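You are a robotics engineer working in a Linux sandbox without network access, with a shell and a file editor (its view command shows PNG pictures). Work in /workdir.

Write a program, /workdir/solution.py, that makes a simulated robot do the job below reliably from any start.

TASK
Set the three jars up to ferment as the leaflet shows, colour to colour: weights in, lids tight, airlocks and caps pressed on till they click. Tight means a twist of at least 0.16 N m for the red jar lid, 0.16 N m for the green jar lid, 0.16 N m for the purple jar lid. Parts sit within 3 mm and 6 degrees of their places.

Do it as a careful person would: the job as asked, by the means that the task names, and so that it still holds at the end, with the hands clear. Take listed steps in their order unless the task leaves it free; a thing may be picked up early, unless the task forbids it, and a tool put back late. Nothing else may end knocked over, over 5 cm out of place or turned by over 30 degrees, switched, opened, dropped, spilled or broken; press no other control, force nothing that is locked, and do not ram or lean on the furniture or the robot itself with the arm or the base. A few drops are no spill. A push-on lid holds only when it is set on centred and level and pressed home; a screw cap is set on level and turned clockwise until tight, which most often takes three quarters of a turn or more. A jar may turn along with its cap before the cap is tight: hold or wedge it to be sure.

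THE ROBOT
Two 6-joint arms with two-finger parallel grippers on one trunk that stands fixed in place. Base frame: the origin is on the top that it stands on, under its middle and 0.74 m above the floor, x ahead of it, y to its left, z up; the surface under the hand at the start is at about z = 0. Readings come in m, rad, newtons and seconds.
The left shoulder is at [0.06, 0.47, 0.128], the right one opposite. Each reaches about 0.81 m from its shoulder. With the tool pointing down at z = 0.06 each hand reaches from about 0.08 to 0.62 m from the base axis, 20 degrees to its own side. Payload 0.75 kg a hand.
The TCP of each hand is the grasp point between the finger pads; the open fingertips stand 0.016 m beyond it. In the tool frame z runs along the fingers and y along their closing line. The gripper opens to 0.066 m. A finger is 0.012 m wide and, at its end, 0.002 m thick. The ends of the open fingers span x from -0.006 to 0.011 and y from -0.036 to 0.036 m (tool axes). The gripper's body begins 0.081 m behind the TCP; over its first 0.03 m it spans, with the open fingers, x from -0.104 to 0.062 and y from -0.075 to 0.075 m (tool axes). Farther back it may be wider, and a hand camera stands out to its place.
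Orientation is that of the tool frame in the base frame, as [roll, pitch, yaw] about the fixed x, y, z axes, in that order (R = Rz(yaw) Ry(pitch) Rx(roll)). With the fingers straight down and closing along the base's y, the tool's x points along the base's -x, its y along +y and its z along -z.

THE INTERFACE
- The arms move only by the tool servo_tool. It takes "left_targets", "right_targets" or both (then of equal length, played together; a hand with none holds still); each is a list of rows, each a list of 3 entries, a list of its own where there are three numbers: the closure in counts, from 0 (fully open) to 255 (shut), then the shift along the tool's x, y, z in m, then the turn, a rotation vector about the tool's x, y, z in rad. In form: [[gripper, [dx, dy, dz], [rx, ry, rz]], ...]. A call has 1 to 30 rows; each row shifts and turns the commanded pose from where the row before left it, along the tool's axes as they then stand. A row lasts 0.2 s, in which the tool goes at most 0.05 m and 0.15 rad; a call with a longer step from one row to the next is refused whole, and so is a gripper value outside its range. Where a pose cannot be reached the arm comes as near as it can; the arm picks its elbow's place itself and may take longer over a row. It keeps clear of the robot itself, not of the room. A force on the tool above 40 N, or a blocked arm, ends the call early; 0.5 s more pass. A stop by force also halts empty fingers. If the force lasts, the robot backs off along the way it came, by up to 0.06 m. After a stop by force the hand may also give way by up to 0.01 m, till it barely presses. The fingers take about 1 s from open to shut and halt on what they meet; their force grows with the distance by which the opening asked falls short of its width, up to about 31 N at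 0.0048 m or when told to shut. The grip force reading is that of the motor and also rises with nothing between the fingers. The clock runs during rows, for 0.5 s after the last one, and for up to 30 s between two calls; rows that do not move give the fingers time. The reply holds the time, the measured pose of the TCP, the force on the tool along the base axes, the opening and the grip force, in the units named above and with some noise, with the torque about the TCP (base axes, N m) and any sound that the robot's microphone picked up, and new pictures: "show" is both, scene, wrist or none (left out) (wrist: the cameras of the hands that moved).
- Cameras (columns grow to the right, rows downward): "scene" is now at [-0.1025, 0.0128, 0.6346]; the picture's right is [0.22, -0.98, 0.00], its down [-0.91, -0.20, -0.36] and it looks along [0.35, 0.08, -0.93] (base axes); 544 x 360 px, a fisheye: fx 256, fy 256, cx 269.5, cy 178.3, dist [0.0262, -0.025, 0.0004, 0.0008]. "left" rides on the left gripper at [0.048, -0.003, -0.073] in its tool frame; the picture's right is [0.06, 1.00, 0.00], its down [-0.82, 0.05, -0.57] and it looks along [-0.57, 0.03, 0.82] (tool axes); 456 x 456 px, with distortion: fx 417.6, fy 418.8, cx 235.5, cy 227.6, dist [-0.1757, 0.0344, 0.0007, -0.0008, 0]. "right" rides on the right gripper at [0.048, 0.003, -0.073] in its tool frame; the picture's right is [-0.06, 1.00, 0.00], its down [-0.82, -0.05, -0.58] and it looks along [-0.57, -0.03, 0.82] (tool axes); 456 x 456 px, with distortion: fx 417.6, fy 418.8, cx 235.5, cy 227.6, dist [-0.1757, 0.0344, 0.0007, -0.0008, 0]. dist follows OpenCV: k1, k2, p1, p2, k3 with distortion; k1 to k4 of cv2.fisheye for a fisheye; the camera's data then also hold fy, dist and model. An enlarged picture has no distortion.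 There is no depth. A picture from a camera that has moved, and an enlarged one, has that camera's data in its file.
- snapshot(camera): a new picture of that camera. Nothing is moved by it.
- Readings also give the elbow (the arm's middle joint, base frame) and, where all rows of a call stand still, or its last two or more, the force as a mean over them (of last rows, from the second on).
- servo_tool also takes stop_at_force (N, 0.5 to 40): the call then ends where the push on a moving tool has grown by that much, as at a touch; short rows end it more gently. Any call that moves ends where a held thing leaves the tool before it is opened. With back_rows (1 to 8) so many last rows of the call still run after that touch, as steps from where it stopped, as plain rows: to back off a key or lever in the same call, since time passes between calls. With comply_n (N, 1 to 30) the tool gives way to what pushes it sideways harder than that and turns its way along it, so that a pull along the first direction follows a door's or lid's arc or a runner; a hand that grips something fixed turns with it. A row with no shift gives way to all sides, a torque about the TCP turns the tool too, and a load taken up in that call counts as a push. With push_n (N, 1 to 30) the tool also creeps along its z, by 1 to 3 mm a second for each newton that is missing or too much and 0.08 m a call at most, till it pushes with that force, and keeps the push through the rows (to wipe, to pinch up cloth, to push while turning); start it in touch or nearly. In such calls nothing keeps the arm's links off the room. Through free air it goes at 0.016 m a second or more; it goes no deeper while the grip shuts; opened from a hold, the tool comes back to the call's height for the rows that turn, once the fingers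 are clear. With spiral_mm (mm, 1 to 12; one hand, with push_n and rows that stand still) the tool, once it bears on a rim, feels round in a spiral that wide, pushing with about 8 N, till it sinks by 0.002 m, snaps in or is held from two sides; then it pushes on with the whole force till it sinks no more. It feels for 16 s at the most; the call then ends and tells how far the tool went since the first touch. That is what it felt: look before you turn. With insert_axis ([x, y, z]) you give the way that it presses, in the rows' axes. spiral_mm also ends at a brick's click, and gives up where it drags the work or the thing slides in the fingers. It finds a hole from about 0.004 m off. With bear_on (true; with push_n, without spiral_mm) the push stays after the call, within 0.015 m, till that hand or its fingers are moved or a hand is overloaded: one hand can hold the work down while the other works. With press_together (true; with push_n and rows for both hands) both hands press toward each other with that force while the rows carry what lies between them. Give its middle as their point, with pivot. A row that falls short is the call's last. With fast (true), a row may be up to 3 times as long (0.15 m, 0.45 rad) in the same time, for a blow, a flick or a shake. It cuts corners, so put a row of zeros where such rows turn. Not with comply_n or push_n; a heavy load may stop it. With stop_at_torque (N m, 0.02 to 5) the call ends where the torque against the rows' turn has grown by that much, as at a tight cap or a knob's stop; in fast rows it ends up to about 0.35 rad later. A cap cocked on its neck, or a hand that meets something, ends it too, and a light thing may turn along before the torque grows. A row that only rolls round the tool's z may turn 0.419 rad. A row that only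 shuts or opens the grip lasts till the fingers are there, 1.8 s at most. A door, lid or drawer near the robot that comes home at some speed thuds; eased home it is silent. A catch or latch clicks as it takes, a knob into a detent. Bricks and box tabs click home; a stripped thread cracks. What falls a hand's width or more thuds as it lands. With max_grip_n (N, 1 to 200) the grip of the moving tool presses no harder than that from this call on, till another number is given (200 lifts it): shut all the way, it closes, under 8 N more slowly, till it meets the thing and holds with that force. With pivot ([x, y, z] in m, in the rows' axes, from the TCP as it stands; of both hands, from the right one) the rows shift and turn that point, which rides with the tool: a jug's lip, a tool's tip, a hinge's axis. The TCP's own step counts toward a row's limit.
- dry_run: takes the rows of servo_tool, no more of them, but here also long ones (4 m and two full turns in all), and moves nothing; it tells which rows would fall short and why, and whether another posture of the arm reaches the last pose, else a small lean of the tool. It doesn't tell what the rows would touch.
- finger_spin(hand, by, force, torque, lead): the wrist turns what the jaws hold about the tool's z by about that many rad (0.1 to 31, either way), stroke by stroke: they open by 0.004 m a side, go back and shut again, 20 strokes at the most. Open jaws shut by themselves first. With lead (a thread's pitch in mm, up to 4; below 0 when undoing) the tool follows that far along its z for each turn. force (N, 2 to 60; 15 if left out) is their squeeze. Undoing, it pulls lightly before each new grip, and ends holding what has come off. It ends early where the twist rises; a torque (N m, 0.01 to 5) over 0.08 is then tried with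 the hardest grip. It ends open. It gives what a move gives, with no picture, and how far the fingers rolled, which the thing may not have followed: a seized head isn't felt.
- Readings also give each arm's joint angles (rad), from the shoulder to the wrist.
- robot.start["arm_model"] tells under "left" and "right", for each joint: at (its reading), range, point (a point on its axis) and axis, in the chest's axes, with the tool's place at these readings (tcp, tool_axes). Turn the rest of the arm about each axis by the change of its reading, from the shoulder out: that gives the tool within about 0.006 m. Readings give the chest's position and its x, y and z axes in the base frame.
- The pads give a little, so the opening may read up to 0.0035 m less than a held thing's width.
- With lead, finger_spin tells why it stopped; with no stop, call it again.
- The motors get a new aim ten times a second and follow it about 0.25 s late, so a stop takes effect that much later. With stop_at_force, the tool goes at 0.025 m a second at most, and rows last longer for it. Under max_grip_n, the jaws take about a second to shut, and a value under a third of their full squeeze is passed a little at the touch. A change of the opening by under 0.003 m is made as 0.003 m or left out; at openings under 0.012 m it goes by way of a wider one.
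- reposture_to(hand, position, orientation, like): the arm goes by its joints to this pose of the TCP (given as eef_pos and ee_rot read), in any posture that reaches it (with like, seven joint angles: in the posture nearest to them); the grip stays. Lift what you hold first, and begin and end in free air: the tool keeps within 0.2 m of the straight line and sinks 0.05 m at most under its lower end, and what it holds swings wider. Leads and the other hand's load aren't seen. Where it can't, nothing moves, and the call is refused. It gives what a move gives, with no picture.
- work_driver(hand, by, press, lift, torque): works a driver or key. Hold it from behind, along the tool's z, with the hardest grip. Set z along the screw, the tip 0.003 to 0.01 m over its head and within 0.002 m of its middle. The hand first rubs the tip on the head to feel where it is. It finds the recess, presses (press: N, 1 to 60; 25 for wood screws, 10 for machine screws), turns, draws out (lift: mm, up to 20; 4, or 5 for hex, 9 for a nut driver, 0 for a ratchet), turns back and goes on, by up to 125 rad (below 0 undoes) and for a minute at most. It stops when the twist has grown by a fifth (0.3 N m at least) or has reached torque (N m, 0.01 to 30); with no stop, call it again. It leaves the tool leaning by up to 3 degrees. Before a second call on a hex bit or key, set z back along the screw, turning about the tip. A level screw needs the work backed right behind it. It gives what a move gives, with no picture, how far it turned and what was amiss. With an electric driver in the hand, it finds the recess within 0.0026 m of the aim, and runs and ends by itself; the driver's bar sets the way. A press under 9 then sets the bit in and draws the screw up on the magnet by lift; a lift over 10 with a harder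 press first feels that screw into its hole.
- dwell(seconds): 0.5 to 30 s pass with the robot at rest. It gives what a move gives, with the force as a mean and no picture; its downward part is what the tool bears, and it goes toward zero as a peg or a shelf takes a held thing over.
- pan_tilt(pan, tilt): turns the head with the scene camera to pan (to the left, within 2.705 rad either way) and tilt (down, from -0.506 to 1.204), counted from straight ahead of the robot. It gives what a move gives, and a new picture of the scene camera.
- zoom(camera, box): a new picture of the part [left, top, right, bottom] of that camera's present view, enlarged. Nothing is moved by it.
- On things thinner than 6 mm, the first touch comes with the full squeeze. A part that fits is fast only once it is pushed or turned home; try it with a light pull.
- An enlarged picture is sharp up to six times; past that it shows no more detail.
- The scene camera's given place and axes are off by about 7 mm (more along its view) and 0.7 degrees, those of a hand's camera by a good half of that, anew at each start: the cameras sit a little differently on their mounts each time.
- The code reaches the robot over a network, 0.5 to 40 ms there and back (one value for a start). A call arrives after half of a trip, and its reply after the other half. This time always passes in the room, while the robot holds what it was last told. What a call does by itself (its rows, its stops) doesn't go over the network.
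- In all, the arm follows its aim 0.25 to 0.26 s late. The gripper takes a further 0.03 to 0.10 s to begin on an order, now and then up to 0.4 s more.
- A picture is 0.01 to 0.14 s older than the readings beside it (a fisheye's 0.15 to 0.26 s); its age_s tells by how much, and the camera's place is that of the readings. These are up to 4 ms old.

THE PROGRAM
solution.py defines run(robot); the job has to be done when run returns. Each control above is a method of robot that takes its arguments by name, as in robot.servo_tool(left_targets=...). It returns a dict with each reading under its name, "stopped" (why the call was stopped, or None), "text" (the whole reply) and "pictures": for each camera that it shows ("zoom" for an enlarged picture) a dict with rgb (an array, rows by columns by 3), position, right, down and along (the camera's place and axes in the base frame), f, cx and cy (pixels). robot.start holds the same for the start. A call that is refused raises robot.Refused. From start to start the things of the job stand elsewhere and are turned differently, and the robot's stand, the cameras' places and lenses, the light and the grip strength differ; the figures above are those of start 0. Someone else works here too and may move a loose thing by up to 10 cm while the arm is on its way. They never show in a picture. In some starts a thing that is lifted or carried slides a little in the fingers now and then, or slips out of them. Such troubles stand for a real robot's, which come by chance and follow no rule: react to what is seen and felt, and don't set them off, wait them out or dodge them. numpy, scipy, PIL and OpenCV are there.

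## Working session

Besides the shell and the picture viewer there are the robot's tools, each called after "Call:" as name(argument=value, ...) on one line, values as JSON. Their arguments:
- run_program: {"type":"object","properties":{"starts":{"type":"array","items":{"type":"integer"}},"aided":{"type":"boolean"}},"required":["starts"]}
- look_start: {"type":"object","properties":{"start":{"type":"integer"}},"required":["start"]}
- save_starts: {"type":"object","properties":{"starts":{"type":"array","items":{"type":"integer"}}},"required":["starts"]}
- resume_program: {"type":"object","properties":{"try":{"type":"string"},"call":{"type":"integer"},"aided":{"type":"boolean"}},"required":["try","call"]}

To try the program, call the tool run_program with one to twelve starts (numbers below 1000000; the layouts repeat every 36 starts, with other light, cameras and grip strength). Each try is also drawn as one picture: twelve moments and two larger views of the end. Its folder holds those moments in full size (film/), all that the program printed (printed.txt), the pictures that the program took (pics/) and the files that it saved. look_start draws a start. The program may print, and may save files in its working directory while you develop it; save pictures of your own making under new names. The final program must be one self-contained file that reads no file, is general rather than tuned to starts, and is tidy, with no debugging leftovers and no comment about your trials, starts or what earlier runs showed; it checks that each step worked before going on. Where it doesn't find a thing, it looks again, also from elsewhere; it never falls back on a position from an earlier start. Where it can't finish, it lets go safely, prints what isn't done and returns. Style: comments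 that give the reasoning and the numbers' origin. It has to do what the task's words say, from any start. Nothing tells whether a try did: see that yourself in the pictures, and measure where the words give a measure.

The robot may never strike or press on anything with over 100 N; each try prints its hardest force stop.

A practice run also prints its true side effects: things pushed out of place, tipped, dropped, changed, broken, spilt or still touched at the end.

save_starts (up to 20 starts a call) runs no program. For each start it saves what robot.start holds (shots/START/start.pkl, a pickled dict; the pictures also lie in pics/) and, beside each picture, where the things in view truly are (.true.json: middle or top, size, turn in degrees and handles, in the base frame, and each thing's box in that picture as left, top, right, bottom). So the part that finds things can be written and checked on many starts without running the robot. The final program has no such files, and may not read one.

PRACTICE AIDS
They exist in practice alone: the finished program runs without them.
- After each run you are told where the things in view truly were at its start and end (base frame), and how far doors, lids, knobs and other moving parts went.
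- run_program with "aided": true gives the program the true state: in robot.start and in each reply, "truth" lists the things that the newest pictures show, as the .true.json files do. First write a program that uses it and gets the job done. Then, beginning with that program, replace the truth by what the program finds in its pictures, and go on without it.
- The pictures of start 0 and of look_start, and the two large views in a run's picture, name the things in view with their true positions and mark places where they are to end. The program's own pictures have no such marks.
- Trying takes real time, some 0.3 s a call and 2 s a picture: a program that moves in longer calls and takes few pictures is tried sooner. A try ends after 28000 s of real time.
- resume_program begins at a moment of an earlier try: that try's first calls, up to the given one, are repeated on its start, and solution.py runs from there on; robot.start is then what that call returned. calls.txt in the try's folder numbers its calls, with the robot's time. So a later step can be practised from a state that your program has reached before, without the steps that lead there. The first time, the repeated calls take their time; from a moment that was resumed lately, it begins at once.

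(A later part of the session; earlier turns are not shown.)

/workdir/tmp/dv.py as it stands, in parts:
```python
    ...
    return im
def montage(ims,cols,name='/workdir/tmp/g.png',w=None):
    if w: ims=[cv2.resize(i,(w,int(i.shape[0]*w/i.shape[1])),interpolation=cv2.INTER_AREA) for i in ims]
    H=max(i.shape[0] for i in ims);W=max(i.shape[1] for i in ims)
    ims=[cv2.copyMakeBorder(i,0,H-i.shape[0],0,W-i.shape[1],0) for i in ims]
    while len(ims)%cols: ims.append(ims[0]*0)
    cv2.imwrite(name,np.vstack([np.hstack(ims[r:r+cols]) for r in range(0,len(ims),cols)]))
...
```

Call:
run_program(starts=[1,7,9,11,12,13], aided=true)

```text
start 1: the program ran to its end; ended at 317 s after 182 calls; force stops 0; side effects: ferment pickle jar is still touched; picture: runs/030_start1/film.png
truly, at the start (base frame, m): jar of peppers middle [0.166, 0.276, 0.055], turned 74.0 degrees; glass weight middle [0.415, 0.29, 0.012], turned -61.0 degrees; jar of pickles middle [0.588, 0.464, 0.055], turned -120.0 degrees; glass weight middle [0.499, 0.219, 0.012], turned 159.0 degrees; jar of beets middle [0.164, 0.179, 0.055], turned 157.0 degrees; glass weight middle [0.199, 0.42, 0.012], turned 88.0 degrees; red jar lid middle [0.506, -0.324, 0.011], turned -66.0 degrees; red airlock middle [0.224, -0.194, 0.016], turned -71.0 degrees; red airlock cap middle [0.435, 0.169, 0.007], turned 15.0 degrees; green jar lid middle [0.475, 0.094, 0.011], turned 69.0 degrees; green airlock middle [0.217, -0.063, 0.016], turned 38.0 degrees; green airlock cap middle [0.45, 0.016, 0.007], turned 158.0 degrees; purple jar lid middle [0.437, -0.064, 0.011], turned 83.0 degrees; purple airlock middle [0.182, -0.324, 0.016], turned -126.0 degrees; purple airlock cap middle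 [0.135, -0.322, 0.007], turned -98.0 degrees; airlock block middle [0.42, -0.225, 0.011], turned -90.0 degrees
truly, at the end (base frame, m): jar of peppers middle [0.166, 0.276, 0.055], turned 74.0 degrees; glass weight middle [0.415, 0.29, 0.012], turned -61.0 degrees; jar of pickles middle [0.345, 0.098, 0.092], turned -180.0 degrees; glass weight middle [0.499, 0.219, 0.012], turned 159.0 degrees; jar of beets middle [0.35, -0.004, 0.065], turned -1.0 degrees; glass weight middle [0.199, 0.42, 0.012], turned 88.0 degrees; red jar lid middle [0.506, -0.324, 0.011], turned -66.0 degrees; red airlock middle [0.224, -0.194, 0.016], turned -71.0 degrees; red airlock cap middle [0.435, 0.169, 0.007], turned 15.0 degrees; green jar lid middle [0.475, 0.094, 0.011], turned 69.0 degrees; green airlock middle [0.217, -0.063, 0.016], turned 38.0 degrees; green airlock cap middle [0.45, 0.016, 0.007], turned 158.0 degrees; purple jar lid middle [0.437, -0.064, 0.011], turned 83.0 degrees; purple airlock middle [0.182, -0.324, 0.016], turned -126.0 degrees; purple airlock cap middle [0.135, -0.322, 0.007], turned -98.0 degrees; leaflet middle [0.665, 0.047, 0.133], turned -89.0 degrees
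calls 182 pics 58 cpu 38 MB 326 troubles 0 | green jar: the green jar does not go into its place | CRASH TypeError("'NoneType' object is not subscriptable")apply:65 < middle:686 < free_spot:1306 < _:1891 < <lambda>:1817 < recover:1693

start 7: the program ran to its end; ended at 312 s after 188 calls; force stops 0; side effects: ferment pickle jar is still touched; picture: runs/030_start7/film.png
truly, at the start (base frame, m): jar of peppers middle [0.471, 0.407, 0.055], turned 165.0 degrees; glass weight middle [0.362, 0.412, 0.012], turned 138.0 degrees; jar of pickles middle [0.411, 0.591, 0.055], turned 21.0 degrees; glass weight middle [0.463, 0.147, 0.012], turned -89.0 degrees; jar of beets middle [0.242, 0.554, 0.055], turned -141.0 degrees; glass weight middle [0.223, 0.285, 0.012], turned -112.0 degrees; red jar lid middle [0.168, -0.184, 0.011], turned -106.0 degrees; red airlock middle [0.288, -0.024, 0.016], turned -18.0 degrees; red airlock cap middle [0.168, -0.362, 0.007], turned 139.0 degrees; green jar lid middle [0.392, -0.393, 0.011], turned 59.0 degrees; green airlock middle [0.159, -0.283, 0.016], turned -25.0 degrees; green airlock cap middle [0.303, -0.252, 0.007], turned 150.0 degrees; purple jar lid middle [0.212, 0.089, 0.011], turned -132.0 degrees; purple airlock middle [0.497, 0.017, 0.016], turned -91.0 degrees; purple airlock cap middle [0.43, -0.056, 0.007], turned 71.0 degrees; airlock block middle [0.42, -0.225, 0.011], turned -90.0 degrees
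truly, at the end (base frame, m): jar of peppers middle [0.471, 0.407, 0.055], turned 165.0 degrees; glass weight middle [0.362, 0.412, 0.012], turned 138.0 degrees; jar of pickles middle [0.347, 0.096, 0.091], turned -90.0 degrees; glass weight middle [0.463, 0.147, 0.012], turned -89.0 degrees; jar of beets middle [0.351, -0.006, 0.065], turned -180.0 degrees; glass weight middle [0.223, 0.285, 0.012], turned -112.0 degrees; red jar lid middle [0.168, -0.184, 0.011], turned -106.0 degrees; red airlock middle [0.288, -0.024, 0.016], turned -18.0 degrees; red airlock cap middle [0.168, -0.362, 0.007], turned 139.0 degrees; green jar lid middle [0.392, -0.393, 0.011], turned 59.0 degrees; green airlock middle [0.159, -0.283, 0.016], turned -25.0 degrees; green airlock cap middle [0.303, -0.252, 0.007], turned 150.0 degrees; purple jar lid middle [0.212, 0.089, 0.011], turned -132.0 degrees; purple airlock middle [0.497, 0.017, 0.016], turned -91.0 degrees; purple airlock cap middle [0.43, -0.056, 0.007], turned 71.0 degrees; leaflet middle [0.661, 0.1, 0.133], turned -88.0 degrees
calls 188 pics 57 cpu 31 MB 326 troubles 0 | green jar: the green jar does not go into its place | CRASH TypeError("'NoneType' object is not subscriptable")apply:65 < middle:686 < free_spot:1306 < _:1891 < <lambda>:1817 < recover:1693

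start 9: the program ran to its end; ended at 197 s after 102 calls; force stops 0; side effects: ferment beet jar is still touched; picture: runs/030_start9/film.png
truly, at the start (base frame, m): jar of peppers middle [0.428, 0.522, 0.055], turned 81.0 degrees; glass weight middle [0.304, 0.403, 0.012], turned 58.0 degrees; jar of pickles middle [0.086, 0.168, 0.055], turned 175.0 degrees; glass weight middle [0.19, -0.013, 0.012], turned 151.0 degrees; jar of beets middle [0.427, 0.383, 0.055], turned 116.0 degrees; glass weight middle [0.304, 0.273, 0.012], turned -167.0 degrees; red jar lid middle [0.238, -0.122, 0.011], turned -125.0 degrees; red airlock middle [0.387, -0.467, 0.016], turned 31.0 degrees; red airlock cap middle [0.265, -0.262, 0.007], turned -93.0 degrees; green jar lid middle [0.471, -0.057, 0.011], turned 106.0 degrees; green airlock middle [0.248, -0.408, 0.016], turned -92.0 degrees; green airlock cap middle [0.05, -0.229, 0.007], turned -46.0 degrees; purple jar lid middle [0.225, -0.476, 0.011], turned 56.0 degrees; purple airlock middle [0.285, -0.02, 0.016], turned 86.0 degrees; purple airlock cap middle [0.151, -0.104, 0.007], turned -172.0 degrees; airlock block middle [0.42, -0.325, 0.011], turned -90.0 degrees
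truly, at the end (base frame, m): jar of peppers middle [0.428, 0.522, 0.055], turned 81.0 degrees; glass weight middle [0.304, 0.403, 0.012], turned 58.0 degrees; jar of pickles middle [0.086, 0.168, 0.055], turned 175.0 degrees; glass weight middle [0.19, -0.013, 0.012], turned 151.0 degrees; jar of beets middle [0.43, 0.389, 0.066], turned 110.0 degrees; glass weight middle [0.304, 0.273, 0.012], turned -167.0 degrees; red jar lid middle [0.238, -0.122, 0.011], turned -125.0 degrees; red airlock middle [0.387, -0.467, 0.016], turned 31.0 degrees; red airlock cap middle [0.265, -0.262, 0.007], turned -93.0 degrees; green jar lid middle [0.471, -0.057, 0.011], turned 106.0 degrees; green airlock middle [0.248, -0.408, 0.016], turned -92.0 degrees; green airlock cap middle [0.05, -0.229, 0.007], turned -46.0 degrees; purple jar lid middle [0.225, -0.476, 0.011], turned 56.0 degrees; purple airlock middle [0.285, -0.02, 0.016], turned 86.0 degrees; purple airlock cap middle [0.151, -0.104, 0.007], turned -172.0 degrees; airlock block middle [0.42, -0.325, 0.011], turned -90.0 degrees
calls 102 pics 54 cpu 31 MB 326 troubles 1 | purple jar: no clear way for the left arm | CRASH TypeError("'NoneType' object is not subscriptable")apply:65 < middle:686 < free_spot:1306 < _:1891 < <lambda>:1817 < recover:1693

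start 11: the program ran to its end; ended at 266 s after 159 calls; force stops 1, the hardest at 40 N; side effects: ferment beet jar is still touched; picture: runs/030_start11/film.png
truly, at the start (base frame, m): jar of peppers middle [0.436, 0.261, 0.055], turned -72.0 degrees; glass weight middle [0.253, 0.205, 0.012], turned -129.0 degrees; jar of pickles middle [0.189, 0.371, 0.055], turned -161.0 degrees; glass weight middle [0.085, 0.064, 0.012], turned 159.0 degrees; jar of beets middle [0.307, 0.365, 0.055], turned 144.0 degrees; glass weight middle [0.619, 0.279, 0.012], turned -95.0 degrees; red jar lid middle [0.292, -0.307, 0.011], turned -149.0 degrees; red airlock middle [0.255, -0.187, 0.016], turned -175.0 degrees; red airlock cap middle [0.227, -0.037, 0.007], turned 152.0 degrees; green jar lid middle [0.487, 0.034, 0.011], turned -172.0 degrees; green airlock middle [0.471, -0.151, 0.016], turned -83.0 degrees; green airlock cap middle [0.474, -0.052, 0.007], turned -140.0 degrees; purple jar lid middle [0.122, -0.202, 0.011], turned -113.0 degrees; purple airlock middle [0.384, -0.4, 0.016], turned -153.0 degrees; purple airlock cap middle [0.481, -0.11, 0.007], turned 82.0 degrees; airlock block middle [0.461, -0.278, 0.011], turned -107.0 degrees
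truly, at the end (base frame, m): jar of peppers middle [0.436, 0.261, 0.055], turned -72.0 degrees; glass weight middle [0.253, 0.205, 0.012], turned -129.0 degrees; jar of pickles middle [0.189, 0.371, 0.055], turned -161.0 degrees; glass weight middle [0.085, 0.064, 0.012], turned 159.0 degrees; jar of beets middle [0.349, -0.1, 0.082], turned -180.0 degrees; red jar lid middle [0.292, -0.307, 0.011], turned -149.0 degrees; red airlock middle [0.255, -0.187, 0.016], turned -175.0 degrees; red airlock cap middle [0.227, -0.037, 0.007], turned 152.0 degrees; green jar lid middle [0.487, 0.034, 0.011], turned -172.0 degrees; green airlock middle [0.471, -0.151, 0.016], turned -83.0 degrees; purple jar lid middle [0.122, -0.202, 0.011], turned -113.0 degrees; purple airlock middle [0.384, -0.4, 0.016], turned -153.0 degrees; airlock block middle [0.461, -0.278, 0.011], turned -107.0 degrees; leaflet middle [0.656, 0.01, 0.133], turned -89.0 degrees
calls 159 pics 48 cpu 28 MB 326 troubles 0 | purple jar: the left arm was stopped: stopped in row 3 (left hand): the force on the tool passed its limit at 40 N (the readings are from after the st | CRASH TypeError("'NoneType' object is not subscriptable")apply:65 < middle:686 < free_spot:1306 < _:1891 < <lambda>:1817 < recover:1693

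start 12: the program ran to its end; ended at 633 s after 394 calls; force stops 0; side effects: ferment red lid is still touched; picture: runs/030_start12/film.png
truly, at the start (base frame, m): jar of peppers middle [0.164, 0.104, 0.055], turned 62.0 degrees; glass weight middle [0.316, 0.221, 0.012], turned 31.0 degrees; jar of pickles middle [0.064, 0.169, 0.055], turned 53.0 degrees; glass weight middle [0.174, 0.205, 0.012], turned -97.0 degrees; jar of beets middle [0.349, 0.34, 0.055], turned -138.0 degrees; glass weight middle [0.341, 0.434, 0.012], turned 59.0 degrees; red jar lid middle [0.095, -0.275, 0.011], turned -125.0 degrees; red airlock middle [0.288, -0.315, 0.016], turned -151.0 degrees; red airlock cap middle [0.182, -0.165, 0.007], turned -140.0 degrees; green jar lid middle [0.415, 0.069, 0.011], turned -114.0 degrees; green airlock middle [0.326, -0.193, 0.016], turned -120.0 degrees; green airlock cap middle [0.463, -0.343, 0.007], turned 178.0 degrees; purple jar lid middle [0.129, 0.01, 0.011], turned -155.0 degrees; purple airlock middle [0.428, -0.397, 0.016], turned 59.0 degrees; purple airlock cap middle [0.422, -0.139, 0.007], turned 151.0 degrees; airlock block middle [0.378, -0.312, 0.011], turned -95.0 degrees
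truly, at the end (base frame, m): jar of peppers middle [0.3, 0.106, 0.066], turned -2.0 degrees; glass weight middle [0.3, 0.0, 0.106], turned -74.0 degrees; jar of pickles middle [0.301, 0.0, 0.065], turned 90.0 degrees; glass weight middle [0.3, -0.104, 0.106], turned 147.0 degrees; jar of beets middle [0.3, -0.105, 0.065], turned 90.0 degrees; glass weight middle [0.299, 0.107, 0.106], turned -17.0 degrees; red jar lid middle [0.299, 0.106, 0.118], turned 129.0 degrees; red airlock middle [0.288, -0.315, 0.016], turned -151.0 degrees; red airlock cap middle [0.182, -0.165, 0.007], turned -140.0 degrees; green jar lid middle [0.415, 0.069, 0.011], turned -114.0 degrees; green airlock middle [0.326, -0.193, 0.016], turned -120.0 degrees; green airlock cap middle [0.463, -0.343, 0.007], turned 178.0 degrees; purple jar lid middle [0.129, 0.01, 0.011], turned -155.0 degrees; purple airlock middle [0.428, -0.397, 0.016], turned 59.0 degrees; purple airlock cap middle [0.422, -0.139, 0.007], turned 151.0 degrees; leaflet middle [0.602, -0.042, 0.133], turned -87.0 degrees
calls 394 pics 130 cpu 59 MB 325 troubles 1 | red lid: the red lid sits askew on its thread | CRASH TypeError("'NoneType' object is not subscriptable")apply:65 < middle:686 < free_spot:1306 < _:1891 < <lambda>:1817 < recover:1693

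start 13: the program ran to its end; ended at 786 s after 453 calls; force stops 0; side effects: ferment purple lid is still touched; picture: runs/030_start13/film.png
truly, at the start (base frame, m): jar of peppers middle [0.102, 0.137, 0.055], turned 115.0 degrees; glass weight middle [0.455, 0.369, 0.012], turned 112.0 degrees; jar of pickles middle [0.371, 0.474, 0.055], turned 78.0 degrees; glass weight middle [0.239, 0.305, 0.012], turned 43.0 degrees; jar of beets middle [0.467, 0.23, 0.055], turned 118.0 degrees; glass weight middle [0.475, 0.565, 0.012], turned 42.0 degrees; red jar lid middle [0.287, -0.285, 0.011], turned -55.0 degrees; red airlock middle [0.224, 0.164, 0.016], turned 24.0 degrees; red airlock cap middle [0.217, 0.221, 0.007], turned -55.0 degrees; green jar lid middle [0.258, -0.164, 0.011], turned 95.0 degrees; green airlock middle [0.432, -0.073, 0.016], turned -135.0 degrees; green airlock cap middle [0.158, -0.012, 0.007], turned -118.0 degrees; purple jar lid middle [0.175, -0.088, 0.011], turned 2.0 degrees; purple airlock middle [0.445, 0.13, 0.016], turned 123.0 degrees; purple airlock cap middle [0.106, -0.14, 0.007], turned -11.0 degrees; airlock block middle [0.42, -0.225, 0.011], turned -90.0 degrees
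truly, at the end (base frame, m): jar of peppers middle [0.35, 0.205, 0.065], turned 89.0 degrees; glass weight middle [0.349, 0.1, 0.106], turned 82.0 degrees; jar of pickles middle [0.35, 0.1, 0.065], turned 0.0 degrees; glass weight middle [0.348, -0.004, 0.106], turned 51.0 degrees; jar of beets middle [0.35, -0.005, 0.065], turned -2.0 degrees; glass weight middle [0.348, 0.206, 0.106], turned 27.0 degrees; red jar lid middle [0.35, 0.205, 0.118], turned 1.0 degrees; red airlock middle [0.224, 0.164, 0.016], turned 24.0 degrees; red airlock cap middle [0.217, 0.221, 0.007], turned -55.0 degrees; green jar lid middle [0.35, 0.1, 0.118], turned 143.0 degrees; green airlock middle [0.432, -0.073, 0.016], turned -135.0 degrees; green airlock cap middle [0.158, -0.012, 0.007], turned -118.0 degrees; purple jar lid middle [0.35, -0.005, 0.118], turned 91.0 degrees; purple airlock middle [0.445, 0.13, 0.016], turned 123.0 degrees; purple airlock cap middle [0.106, -0.14, 0.007], turned -11.0 degrees; airlock block middle [0.42, -0.225, 0.011], turned -90.0 degrees
calls 453 pics 164 cpu 70 MB 325 troubles 4 | purple lid: the purple lid sits askew on its thread | CRASH TypeError("'NoneType' object is not subscriptable")apply:65 < middle:686 < free_spot:1306 < _:1891 < <lambda>:1817 < recover:1693
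```

```bash
cd /workdir; head -30 tmp/mon.txt; sed -n 100,130p tmp/mon.txt; cut -c1-220 runs/030_start1/log.txt | head -90
```

```text
09:49:24
Mem:            3984         322        3541          13         343        3662
  PID   RSS %CPU CMD
    1 13264  0.3 /process_api --firecracker-init --addr 0.0.0.0:2024 --max-ws-buffer-size 32768 --block-local-connections --log-vsock-port 5002 --control-vsock-port 5001 --listen-vsock-port 2024 --tcp-readiness-only --auth-required
  446  4956  0.0 bash /dev/fd/3
09:49:55
Mem:            3984         530        3339          13         337        3454
  PID   RSS %CPU CMD
09:50:25
Mem:            3984        1195        2661          13         350        2789
  PID   RSS %CPU CMD
09:50:55
Mem:            3984        1595        2242          13         369        2388
  PID   RSS %CPU CMD
09:51:25
Mem:            3984        1618        2210          13         377        2365
  PID   RSS %CPU CMD
09:57:55
Mem:            3984        1291        2528          13         390        2693
  PID   RSS %CPU CMD
09:58:25
Mem:            3984        1292        2528          13         388        2692
  PID   RSS %CPU CMD
09:58:55
Mem:            3984        1303        2509          13         397        2681
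  PID   RSS %CPU CMD
09:59:25
Mem:            3984        1121        2689          13         400        2863
  PID   RSS %CPU CMD
09:59:55
Mem:            3984        1114        2750          13         345        2869
  PID   RSS %CPU CMD
[13 10]   survey 14.8s 16 of 16 s0 
        BAD green jar (0.85) at [583.6 475.9  55. ] true-est [  4.4 -11.9  -0. ] tilt est 0 true 0 true [0.588, 0.464, 0.055]
[37 81] calibrated left [1. 4. 3. 4. 2. 1. 4. 2. 3. 3. 2. 2.] err [ 0.1  0.6 -0.4  1.9  0.1 -0.9 -0.  -0.1 -0.1 -0.1] [-8.1  2.1 -0.3 -0.   0.8 -0.4] mount [ 3.8 -2.6  0.5]
[64 145] calibrated right [2. 1. 3. 3. 2. 2. 1. 1. 1. 1. 2. 2.] err [ 1.   0.5  0.1 -2.1  2.   0.4 -0.  -0.   0.1  0.2] [ 9.9  5.   0.4 -0.4  0.   1.1] mount [-1.5  4.2  0.6]
[64 145] ======== fit purple jar  (state 64) cpu 31
[73 158]   survey 0.5s 16 of 16 s1 
        BAD green jar (0.85) at [583.6 475.9  55. ] true-est [  4.4 -11.9  -0. ] tilt est 0 true 0 true [0.588, 0.464, 0.055]
[73 158]   pick purple jar left lean -12 cpu 33
[75 166]   sight purple jar chg [-2.  -0.8  3.9] at [161.6 183.9  58.9] true-est [ 2.4 -4.9 -3.9] tilt est 0 true 0 s2
[80 174]   hold purple jar w=55.7 chg [-0.8 -0.3  3.1] [-0.1  0.4 -0.4] at [162.5 185.2  67.8] true-est [ 2.5 -6.2 -0.8] tilt est 0 true 0 s3
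[82 181]   hold purple jar w=55.7 chg [ 0.  -0.1 -0.2] [ 0.7 -0.1  0.1] at [347.9   4.   97.6] true-est [ 0.1 -6.  -0.6] tilt est 1 true 1 s4
[85 184]   hold purple jar w=55.7 chg [ 0.   0.2 -0.2] [ 0.1 -0.3 -0.3] at [349.1   1.8  99.4] true-est [-0.1 -5.8 -1.4] tilt est 0 true 1 s5
[85 184]   lined up [0. 0. 0.]
[90 189]    lower to 18.0 off [-0.1 -0.4 17.1] [-0.   0.3 -0.3] F [-1.  0. -1.] Tz -0.02 w 55.7
[91 191]    lower to -3.0 off [ 1.  -0.8  1.4] [-0.2 -0.  -0.2] F [ 7. -8. 15.] Tz -0.18 w 55.7
[92 192]    let go purple jar off [ 0.9 -0.7  2.3] [ -0.1  -0.2 -90.2] F [ -8.  11. -10.] Tz 0.08 w 55.7
[94 196] ======== fit green jar  (state 94) cpu 35
[103 201]     changed: jar of beets [350.  -4.  65.] tilt 0 from [164. 179.  55.]
[103 201]   survey 0.4s 14 of 15 s6 
        BAD green jar (0.85) at [583.6 475.9  55. ] true-est [  4.4 -11.9  -0. ] tilt est 0 true 0 true [0.588, 0.464, 0.055]
        BAD green cap (0.00) at [447.9  24.2   7. ] true-est [ 2.1 -8.2 -0. ] tilt est 0 true 0 true [0.45, 0.016, 0.007]
[103 201]   pick green jar left lean -0 cpu 36
[105 207]   sight green jar chg [-1.7 -1.9 -2. ] at [581.9 474.   53. ] true-est [  6.1 -10.    2. ] tilt est 0 true 0 s7
[114 218]   hold green jar w=55.7 chg [ 4.  -0.2 -1.7] [ 0.8  0.4 -0.4] at [578.2 476.4  64. ] true-est [  8.8 -12.4  -0. ] tilt est 1 true 0 s8
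[117 227]   hold green jar w=55.7 chg [-0.2  0.1 -1.9] [-0.1  0.6 -0.5] at [346.7 109.1  99.3] true-est [  1.3 -11.1  -3.3] tilt est 1 true 1 s9
[120 229]   hold green jar w=55.7 chg [ 0.5  0.  -3. ] [0.2 0.2 0.4] at [348.  107.9 101.8] true-est [  1.  -10.9  -6.8] tilt est 0 true 0 s10
[121 230]   lined up [0. 0. 0.]
[123 233]    lower to 18.0 off [ 2.2  2.9 27.8] [-0.2 -0.3 -0. ] F [ 1. -1. 18.] Tz -0.12 w 55.7
[124 234]    lower to 32.0 off [-0.9  1.6 29.7] [ 0.2  0.1 -0. ] F [-10.  14.  -7.] Tz 0.01 w 55.7
[128 238]    lower to 18.0 off [ 1.1  1.9 17.8] [ 0.2 -0.1 -0.1] F [ 2. -1.  3.] Tz -0.02 w 55.7
[129 240]    lower to -3.0 off [1.4 1.  6.9] [-0.3 -0.4 -0. ] F [ 4. -0. 21.] Tz -0.12 w 55.7
[130 242]    lower to 32.0 off [-0.6  2.2 30.3] [ 0.3 -0.   0.1] F [  0.  -0. -13.] Tz -0.04 w 55.7
[135 247]    lower to 18.0 off [ 1.5  2.6 19.7] [0.2 0.  0.1] F [2. 3. 3.] Tz -0.10 w 55.7
[136 250]    lower to -3.0 off [1.9 3.  7.3] [ 0.2 -0.1  0.1] F [ 3.  1. 20.] Tz -0.10 w 55.7
[137 252]    lower to 32.0 off [ 0.1 -0.7 33.4] [-0.2 -0.4  0.1] F [ 4. -5. -9.] Tz 0.00 w 55.7
[139 255]    lower to 18.0 off [ 2.5  2.9 28.4] [-0.1 -0.3 -0.3] F [ 1. -0. 21.] Tz -0.19 w 55.7
[140 256]    lower to 32.0 off [ 1.6  1.2 31.2] [ 0.3 -0.1 -0.2] F [-11.  18.  -7.] Tz -0.01 w 55.7
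[143 260]    lower to 18.0 off [-0.4  1.5 17.4] [0.2 0.  0.2] F [2. 2. 4.] Tz -0.11 w 55.7
[144 262]    lower to -3.0 off [-0.5  1.6  7.2] [-0.3  0.1  0.1] F [-1.  2. 18.] Tz -0.10 w 55.7
[145 264]    lower to 32.0 off [-0.2 -2.  33.3] [-0.1 -0.1  0.3] F [  1.  -0. -12.] Tz -0.04 w 55.7
[148 268]    lower to 18.0 off [ 3.5  2.2 17.4] [ 0.1 -0.4  0.1] F [ 3. -1.  3.] Tz 0.02 w 55.7
[149 270]    lower to -3.0 off [3.3 2.5 7.7] [-0.3 -0.4  0.1] F [ 1.  4. 19.] Tz -0.12 w 55.7
[150 272]    lower to 32.0 off [ 0.8 -0.6 32.5] [-0.1 -0.2 -0.1] F [  0.   0. -12.] Tz 0.03 w 55.7
[155 278]    lower to 18.0 off [ 1.   3.7 16.4] [ 0.7 -0.1  0.1] F [4. 2. 6.] Tz 0.01 w 55.7
[156 280]    lower to -3.0 off [0.9 4.3 8.3] [ 0.4 -0.4  0. ] F [ 2.  6. 25.] Tz 0.03 w 55.7
[157 282]    lower to 32.0 off [ 0.8  0.7 28.7] [ 0.2 -0.4 -0.3] F [  3.   2. -14.] Tz 0.12 w 55.7
[162 287]    lower to 18.0 off [-1.8  0.8 17.5] [ 0.7  0.2 -0. ] F [2. 1. 3.] Tz -0.04 w 55.7
[163 289]    lower to -3.0 off [-1.1  1.4  9.2] [-0.2  0.3 -0. ] F [ 1.  1. 24.] Tz -0.10 w 55.7
[164 291]    lower to 32.0 off [-2.3 -1.1 29.5] [ 0.2  0.2 -0.1] F [  1.   2. -12.] Tz 0.00 w 55.7
[168 296]    lower to 18.0 off [-3.3 -2.6 16.4] [-0.1  0.3 -0.2] F [ 2. -1.  3.] Tz 0.04 w 55.7
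[169 297]    lower to -3.0 off [-2.1 -2.5  9.2] [-0.8 -0.  -0. ] F [-0. -1. 22.] Tz -0.04 w 55.7
[170 300]    lower to 32.0 off [-1.  -0.8 31.4] [-0.   0.  -0.1] F [  0.  -1. -13.] Tz 0.07 w 55.7
[173 303]    lower to 18.0 off [-0.9 -4.5 18.5] [-0.6 -0.3  0. ] F [ 3. -6.  4.] Tz 0.07 w 55.7
[174 305]    lower to -3.0 off [-0.6 -4.4  8.5] [-1.3 -0.4 -0.2] F [ 2. -4. 21.] Tz -0.15 w 55.7
[175 308]    lower to 32.0 off [ 0.2 -0.7 33.4] [-0.4 -0.2  0.1] F [  1.  -1. -13.] Tz 0.07 w 55.7
[180 313]    lower to 18.0 off [ 2.1 -3.4 20.9] [-0.7 -0.6  0. ] F [ 6. -5.  4.] Tz 0.06 w 55.7
[181 315]    lower to -3.0 off [ 2.8 -3.5  8.4] [-1.4 -0.8 -0. ] F [ 6. -8. 18.] Tz -0.16 w 55.7
[182 317]    lower to 32.0 off [-0.9 -1.1 33.5] [-0.3 -0.3  0.1] F [  4.  -4. -11.] Tz 0.04 w 55.7
[182 317] PRINT green jar: the green jar does not go into its place
[182 317] Traceback (most recent call last):
  File "solution.py", line 1703, in persist
    return step(part)
  File "solution.py", line 1675, in fit
    FITTINGS[part.kind](world, self.take(part, seat(world, part), True))
    ~~~~~~~~~~~~~~~~~~~^^^^^^^^^^^^^^^^^^^^^^^^^^^^^^^^^^^^^^^^^^^^^^^^^
  File "solution.py", line 1529, in set_in
    enter(world, arm)
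    ~~~~~^^^^^^^^^^^^
  File "solution.py", line 1523, in enter
    raise Trouble(f'the {part} does not go into its place')
<run_path>.Trouble: the green jar does not go into its place

During handling of the above exception, another exception occurred:

Traceback (most recent call last):
  File "solution.py", line 1912, in run
    experiment(robot)
    ~~~~~~~~~~^^^^^^^
  File "solution.py", line 1907, in experiment
    _run(Spy(robot))
    ~~~~^^^^^^^^^^^^
  File "solution.py", line 1726, in run
    job.work()
    ~~~~~~~~^^
  File "solution.py", line 1720, in work
    self.persist(part, self.fit, 4)
    ~~~~~~~~~~~~^^^^^^^^^^^^^^^^^^^
  File "solution.py", line 1817, in <lambda>
    h=lambda *a,**k: f(g,*a,**k)
                     ~^^^^^^^^^^
```

```bash
cd /workdir && cat > tmp/sh.py <<'E'
# montage of a run's sNNN.jpg: sh.py RUN_startS sel [cols] [w]   (sel = a:b or i,j,k); several "RUN:sel" pairs with +
import sys,glob,cv2,numpy as np
out=[]
for item in sys.argv[1].split('+'):
    run,sel=item.split('/')
    d=glob.glob(f'/workdir/runs/{run.replace("_","_start")}')[0]
    ids=[int(i) for i in sel.split(',') if i] if ':' not in sel else range(int(sel.split(':')[0]),int(sel.split(':')[1]))
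    out+=[f'{d}/s{i:03d}.jpg' for i in ids]
cols=int(sys.argv[2]) if len(sys.argv)>2 else 4; w=int(sys.argv[3]) if len(sys.argv)>3 else 400
ims=[cv2.imread(f) for f in out]; ims=[i for i in ims if i is not None]
ims=[cv2.resize(i,(w,int(w*i.shape[0]/i.shape[1])),interpolation=cv2.INTER_AREA if w<i.shape[1] else cv2.INTER_CUBIC) for i in ims]
H=max(i.shape[0] for i in ims); ims=[cv2.copyMakeBorder(i,0,H-i.shape[0],0,0,0) for i in ims]
cols=min(cols,len(ims))
while len(ims)%cols: ims.append(ims[0]*0)
cv2.imwrite('/workdir/tmp/g.png',np.vstack([np.hstack(ims[r:r+cols]) for r in range(0,len(ims),cols)]))
E
python tmp/sh.py 030_1/2,3,4,5,7,8,9,10 4 456; for s in 7 9 11; do echo == $s; grep -v "lower to" runs/030_start$s/log.txt | cut -c1-220 | grep -v '^  File\|^    [a-z~^]\|^$' | head -40; done
```

```text
== 7
[13 10]   survey 9.8s 16 of 16 s0 
        BAD purple jar (0.84) at [238.5 566.3  55. ] true-est [  3.5 -12.3   0. ] tilt est 0 true 0 true [0.242, 0.554, 0.055]
        BAD weight for the red jar (1.00) at [452.5 154.5  12. ] true-est [10.5 -7.5  0. ] tilt est 0 true 0 true [0.463, 0.147, 0.012]
        BAD weight for the green jar (1.00) at [216.1 295.1  12. ] true-est [  6.9 -10.1   0. ] tilt est 0 true 0 true [0.223, 0.285, 0.012]
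        BAD red lid (1.00) at [ 159.1 -175.5   10. ] true-est [ 8.9 -8.5  1. ] tilt est 0 true 0 true [0.168, -0.184, 0.011]
        BAD green lid (1.00) at [ 379.2 -382.6   10. ] true-est [ 12.8 -10.4   1. ] tilt est 0 true 0 true [0.392, -0.393, 0.011]
        BAD purple lid (1.00) at [204.3  98.2  10. ] true-est [ 7.7 -9.2  1. ] tilt est 0 true 0 true [0.212, 0.089, 0.011]
        BAD red airlock (0.55) at [648.7 199.1  16. ] true-est [-360.7 -223.1   -0. ] tilt est 90 true 90 true [0.288, -0.024, 0.016]
        BAD green airlock (0.92) at [ 149.8 -274.3   16. ] true-est [ 9.2 -8.7 -0. ] tilt est 90 true 90 true [0.159, -0.283, 0.016]
        BAD purple airlock (0.95) at [485.   24.7  16. ] true-est [12.  -7.7  0. ] tilt est 90 true 90 true [0.497, 0.017, 0.016]
        BAD red cap (1.00) at [ 158.2 -353.2    7. ] true-est [ 9.8 -8.8 -0. ] tilt est 0 true 0 true [0.168, -0.362, 0.007]
        BAD green cap (1.00) at [ 292.5 -243.1    7. ] true-est [10.5 -8.9 -0. ] tilt est 0 true 0 true [0.303, -0.252, 0.007]
        BAD purple cap (0.87) at [419.2 -47.5   7. ] true-est [10.8 -8.5  0. ] tilt est 0 true 0 true [0.43, -0.056, 0.007]
[37 80] calibrated left [2. 2. 2. 4. 2. 3. 2. 3. 6. 3. 2. 3.] err [ 0.1 -0.3 -0.1 -1.7  0.8  1.2  0.   0.  -0.   0.1] [-3.3 12.5 -0.1 -0.1  0.2  0.3] mount [ 1.9  2.2 -4.3]
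[64 144] calibrated right [2. 4. 6. 7. 3. 2. 4. 1. 3. 2. 5. 5.] err [-0.7 -0.1  0.6  0.8 -0.7  2.5 -0.  -0.1 -0.3 -0.2] [-15.4  10.5  -1.5   1.7   0.5  -0. ] mount [ 1.1 -0.9  1.5]
[64 144] ======== fit purple jar  (state 64) cpu 24
[73 155]   survey 0.4s 16 of 16 s1 
        BAD purple jar (0.84) at [238.5 566.3  55. ] true-est [  3.5 -12.3   0. ] tilt est 0 true 0 true [0.242, 0.554, 0.055]
        BAD weight for the green jar (1.00) at [216.1 295.1  12. ] true-est [  6.9 -10.1   0. ] tilt est 0 true 0 true [0.223, 0.285, 0.012]
        BAD weight for the purple jar (1.00) at [452.5 154.5  12. ] true-est [10.5 -7.5  0. ] tilt est 0 true 0 true [0.463, 0.147, 0.012]
        BAD red lid (1.00) at [ 159.1 -175.5   10. ] true-est [ 8.9 -8.5  1. ] tilt est 0 true 0 true [0.168, -0.184, 0.011]
        BAD green lid (1.00) at [ 379.2 -382.6   10. ] true-est [ 12.8 -10.4   1. ] tilt est 0 true 0 true [0.392, -0.393, 0.011]
        BAD purple lid (1.00) at [204.3  98.2  10. ] true-est [ 7.7 -9.2  1. ] tilt est 0 true 0 true [0.212, 0.089, 0.011]
        BAD red airlock (0.55) at [648.7 199.1  16. ] true-est [-360.7 -223.1   -0. ] tilt est 90 true 90 true [0.288, -0.024, 0.016]
        BAD green airlock (0.93) at [ 149.8 -274.3   16. ] true-est [ 9.2 -8.7 -0. ] tilt est 90 true 90 true [0.159, -0.283, 0.016]
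        BAD purple airlock (0.89) at [485.   24.7  16. ] true-est [12.  -7.7  0. ] tilt est 90 true 90 true [0.497, 0.017, 0.016]
        BAD red cap (1.00) at [ 158.2 -353.2    7. ] true-est [ 9.8 -8.8 -0. ] tilt est 0 true 0 true [0.168, -0.362, 0.007]
        BAD green cap (1.00) at [ 292.5 -243.1    7. ] true-est [10.5 -8.9 -0. ] tilt est 0 true 0 true [0.303, -0.252, 0.007]
        BAD purple cap (0.86) at [419.2 -47.5   7. ] true-est [10.8 -8.5  0. ] tilt est 0 true 0 true [0.43, -0.056, 0.007]
[73 155]   pick purple jar left lean -12 cpu 27
[75 160]   sight purple jar chg [-2.1 -2.1  1.5] at [236.4 564.2  56.5] true-est [  5.6 -10.2  -1.5] tilt est 0 true 0 s2
[80 169]   hold purple jar w=55.8 chg [-0.8 -0.6  0.6] [-0.2  0.2 -0.4] at [236.8 566.3  70.7] true-est [ 5.2 -9.3 -0.7] tilt est 1 true 0 s3
[83 181]   hold purple jar w=55.8 chg [1.3 0.2 4. ] [0.1 0.7 0.4] at [338.6   4.6  95.5] true-est [ 9.4 -8.6 -0.5] tilt est 1 true 1 s4
[88 185]   hold purple jar w=55.8 chg [-0.   0.1  0. ] [-0.3 -1.7 -0.2] at [340.7   3.5  99.7] true-est [ 9.3 -8.5 -0.7] tilt est 2 true 2 s5
[90 187]   lined up [0. 0. 0.]
[97 195]    let go purple jar off [ 1.  -1.1  1. ] [ -0.   -0.2 -90. ] F [-4.  6. -6.] Tz 0.01 w 55.8
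[99 199] ======== fit green jar  (state 99) cpu 28
[108 204]     changed: jar of beets [351.  -6.  65.] tilt 0 from [242. 554.  55.]
[108 204]   survey 0.4s 15 of 15 s6 
        BAD weight for the green jar (1.00) at [216.1 295.1  12. ] true-est [  6.9 -10.1   0. ] tilt est 0 true 0 true [0.223, 0.285, 0.012]
== 9
[13 11]   survey 10.5s 16 of 16 s0 
[38 78] calibrated left [ 3. 10.  1.  3.  3.  5.  4.  2.  6.  7.  2.  4.] err [-0.5  0.2  0.1 -1.1  1.  -0.7 -0.  -0.1  0.2  0.2] [ 3.3  5.3  0.7 -0.8  0.6  1.5] mount [-1.2 -1.5  2.1]
[64 143] calibrated right [ 4.  8.  5.  6.  4.  2.  5.  1.  3.  2.  9. 12.] err [-0.5  1.2 -1.6 -0.8 -0.3 -2.6 -0.1  0.3  0.6  0.2] [-13.1   1.9   6.6  -0.7   0.2   4.8] mount [ 0.   5.8 -1.9]
[64 143] ======== fit purple jar  (state 64) cpu 25
[73 154]   survey 0.2s 16 of 16  
[73 154]   pick purple jar left lean -36 cpu 27
[75 161]   sight purple jar chg [ 6.6 -0.6  2.7] at [429.4 383.4  57.7] true-est [-2.4 -0.4 -2.7] tilt est 0 true 0 s1
[82 171]   hold LOST purple jar w=58.6 at [430.3 382.4  69.4] true-est [ 0.7  2.6 -3.4] tilt est 0 true 0 s2
[82 171] PRINT purple jar: the purple jar is not in the fingers
[82 171]    let go purple jar  F [ -0.   0. -12.] Tz -0.13 w 58.6
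[93 179]     changed: jar of beets [430. 389.  55.] tilt 0 from [427. 383.  55.]
[93 179]   survey 1.1s 16 of 16  
[93 179]   pick purple jar left lean -36 cpu 30
[95 187]   sight purple jar chg [ 0.4  3.7 -0.7] at [426.8 393.5  54.3] true-est [ 3.2 -4.5  0.7] tilt est 0 true 0 s3
[102 197]   hold purple jar w=55.9 chg [-2.   0.1  4. ] [ 0.4 13.3 -0.2] at [425.2 396.4  64.1] true-est [ 3.8 -7.4  1.9] tilt est 13 true 1 s4
[102 197] PRINT purple jar: no clear way for the left arm
[102 197] Traceback (most recent call last):
    FITTINGS[part.kind](world, self.take(part, seat(world, part), True))
                              ~~~~~^^^^^^^^^^^^^^^^^^^^^^^^^^^^^^^^^^^^^^^^^^^^^^^^^^^^^^
               ~~~~~^^^^^^^^^^^^^^^^^^^^^^^^^^^^^^^^^^^^^^^^^^^^^^^^^^^^^^^^^^^^^^^^^^^^^^^^^
<run_path>.Trouble: no clear way for the left arm
During handling of the above exception, another exception occurred:
Traceback (most recent call last):
TypeError: 'NoneType' object is not subscriptable
[102 197] SUMMARY calls 102 pics 54 cpu 31 MB 326 troubles 1 | purple jar: no clear way for the left arm | CRASH TypeError("'NoneType' object is not subscriptable")apply:65 < middle:686 < free_spot:1306 < _:1891 < <lambd
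== 11
[13 10]   survey 9.0s 16 of 16 s0 
        BAD weight for the purple jar (1.00) at [604.9 279.2  12. ] true-est [14.1 -0.2  0. ] tilt est 0 true 0 true [0.619, 0.279, 0.012]
[38 75] calibrated left [1. 3. 1. 3. 3. 1. 2. 3. 3. 3. 3. 2.] err [-1.2  0.   0.   3.7  0.6 -1.1  0.  -0.  -0.1 -0. ] [-5.8  0.9 -1.8 -0.2 -0.4  0.6] mount [-0.7  0.5 -3.9]
[65 141] calibrated right [ 5.  7.  1.  3.  6.  5.  2.  4.  6. 10.  4.  4.] err [-1.   0.8 -1.3  2.1 -2.4 -2.1 -0.1  0.3  0.1 -0.2] [-19.4   3.3   2.3  -0.2  -0.7  -1.2] mount [-6.1 -1.1  9.8]
[65 141] ======== fit purple jar  (state 65) cpu 23
[74 152]   survey 0.4s 16 of 16 s1 
        BAD weight for the red jar (1.00) at [604.9 279.2  12. ] true-est [14.1 -0.2  0. ] tilt est 0 true 0 true [0.619, 0.279, 0.012]
[74 152]   pick purple jar left lean -36 cpu 25
[76 161]   sight purple jar chg [-64.1 -73.4  -0.5] at [236.4 295.5  54.5] true-est [12.6  2.5  0.5] tilt est 0 true 0 s2
[78 164]   sight purple jar chg [4.  4.4 0.1] at [240.4 299.9  55.2] true-est [ 8.6 -1.9 -0.2] tilt est 0 true 0 s3
[80 166]   sight purple jar chg [-2.6  0.2 -0.3] at [237.8 300.1  54.9] true-est [11.2 -2.1  0.1] tilt est 0 true 0 s4
[86 176]   hold purple jar w=56.0 chg [-1.6 -0.1 -2.5] [ 0.1 -1.4  0.3] at [241.2 301.9  70.8] true-est [10.8 -1.9 -2.8] tilt est 2 true 0 s5
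[89 185]   hold purple jar w=55.6 chg [-0.3 -0.   0.1] [0.5 0.6 0.1] at [ 337.5 -101.5   96. ] true-est [ 8.5  0.5 -4. ] tilt est 1 true 1 s6
[94 189]   hold purple jar w=55.6 chg [ 0.2 -0.  -0.8] [ 0.1  0.7 -0. ] at [ 341.2 -100.7   95.9] true-est [ 7.8 -0.3 -3.9] tilt est 1 true 1 s7
[98 193]   lined up [0. 0. 0.]
[159 266]     reply: ['stopped in row 3 (left hand): the force on the tool passed its limit at 40 N (the readings are from after the stop); the commanded pose is now the mea']
[159 266] PRINT purple jar: the left arm was stopped: stopped in row 3 (left hand): the force on the tool passed its limit at 40 N (the readings are from after the stop); the commanded pose is now the measured one
[159 266] Traceback (most recent call last):
    FITTINGS[part.kind](world, self.take(part, seat(world, part), True))
<run_path>.Stopped: the left arm was stopped: stopped in row 3 (left hand): the force on the tool passed its limit at 40 N (the readings are from after the stop); the commanded pose is now the measured one
During handling of the above exception, another exception occurred:
Traceback (most recent call last):
TypeError: 'NoneType' object is not subscriptable
[159 266] SUMMARY calls 159 pics 48 cpu 28 MB 326 troubles 0 | purple jar: the left arm was stopped: stopped in row 3 (left hand): the force on the tool passed its limit at 40 N (the readings are from after the st | CRAS
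```

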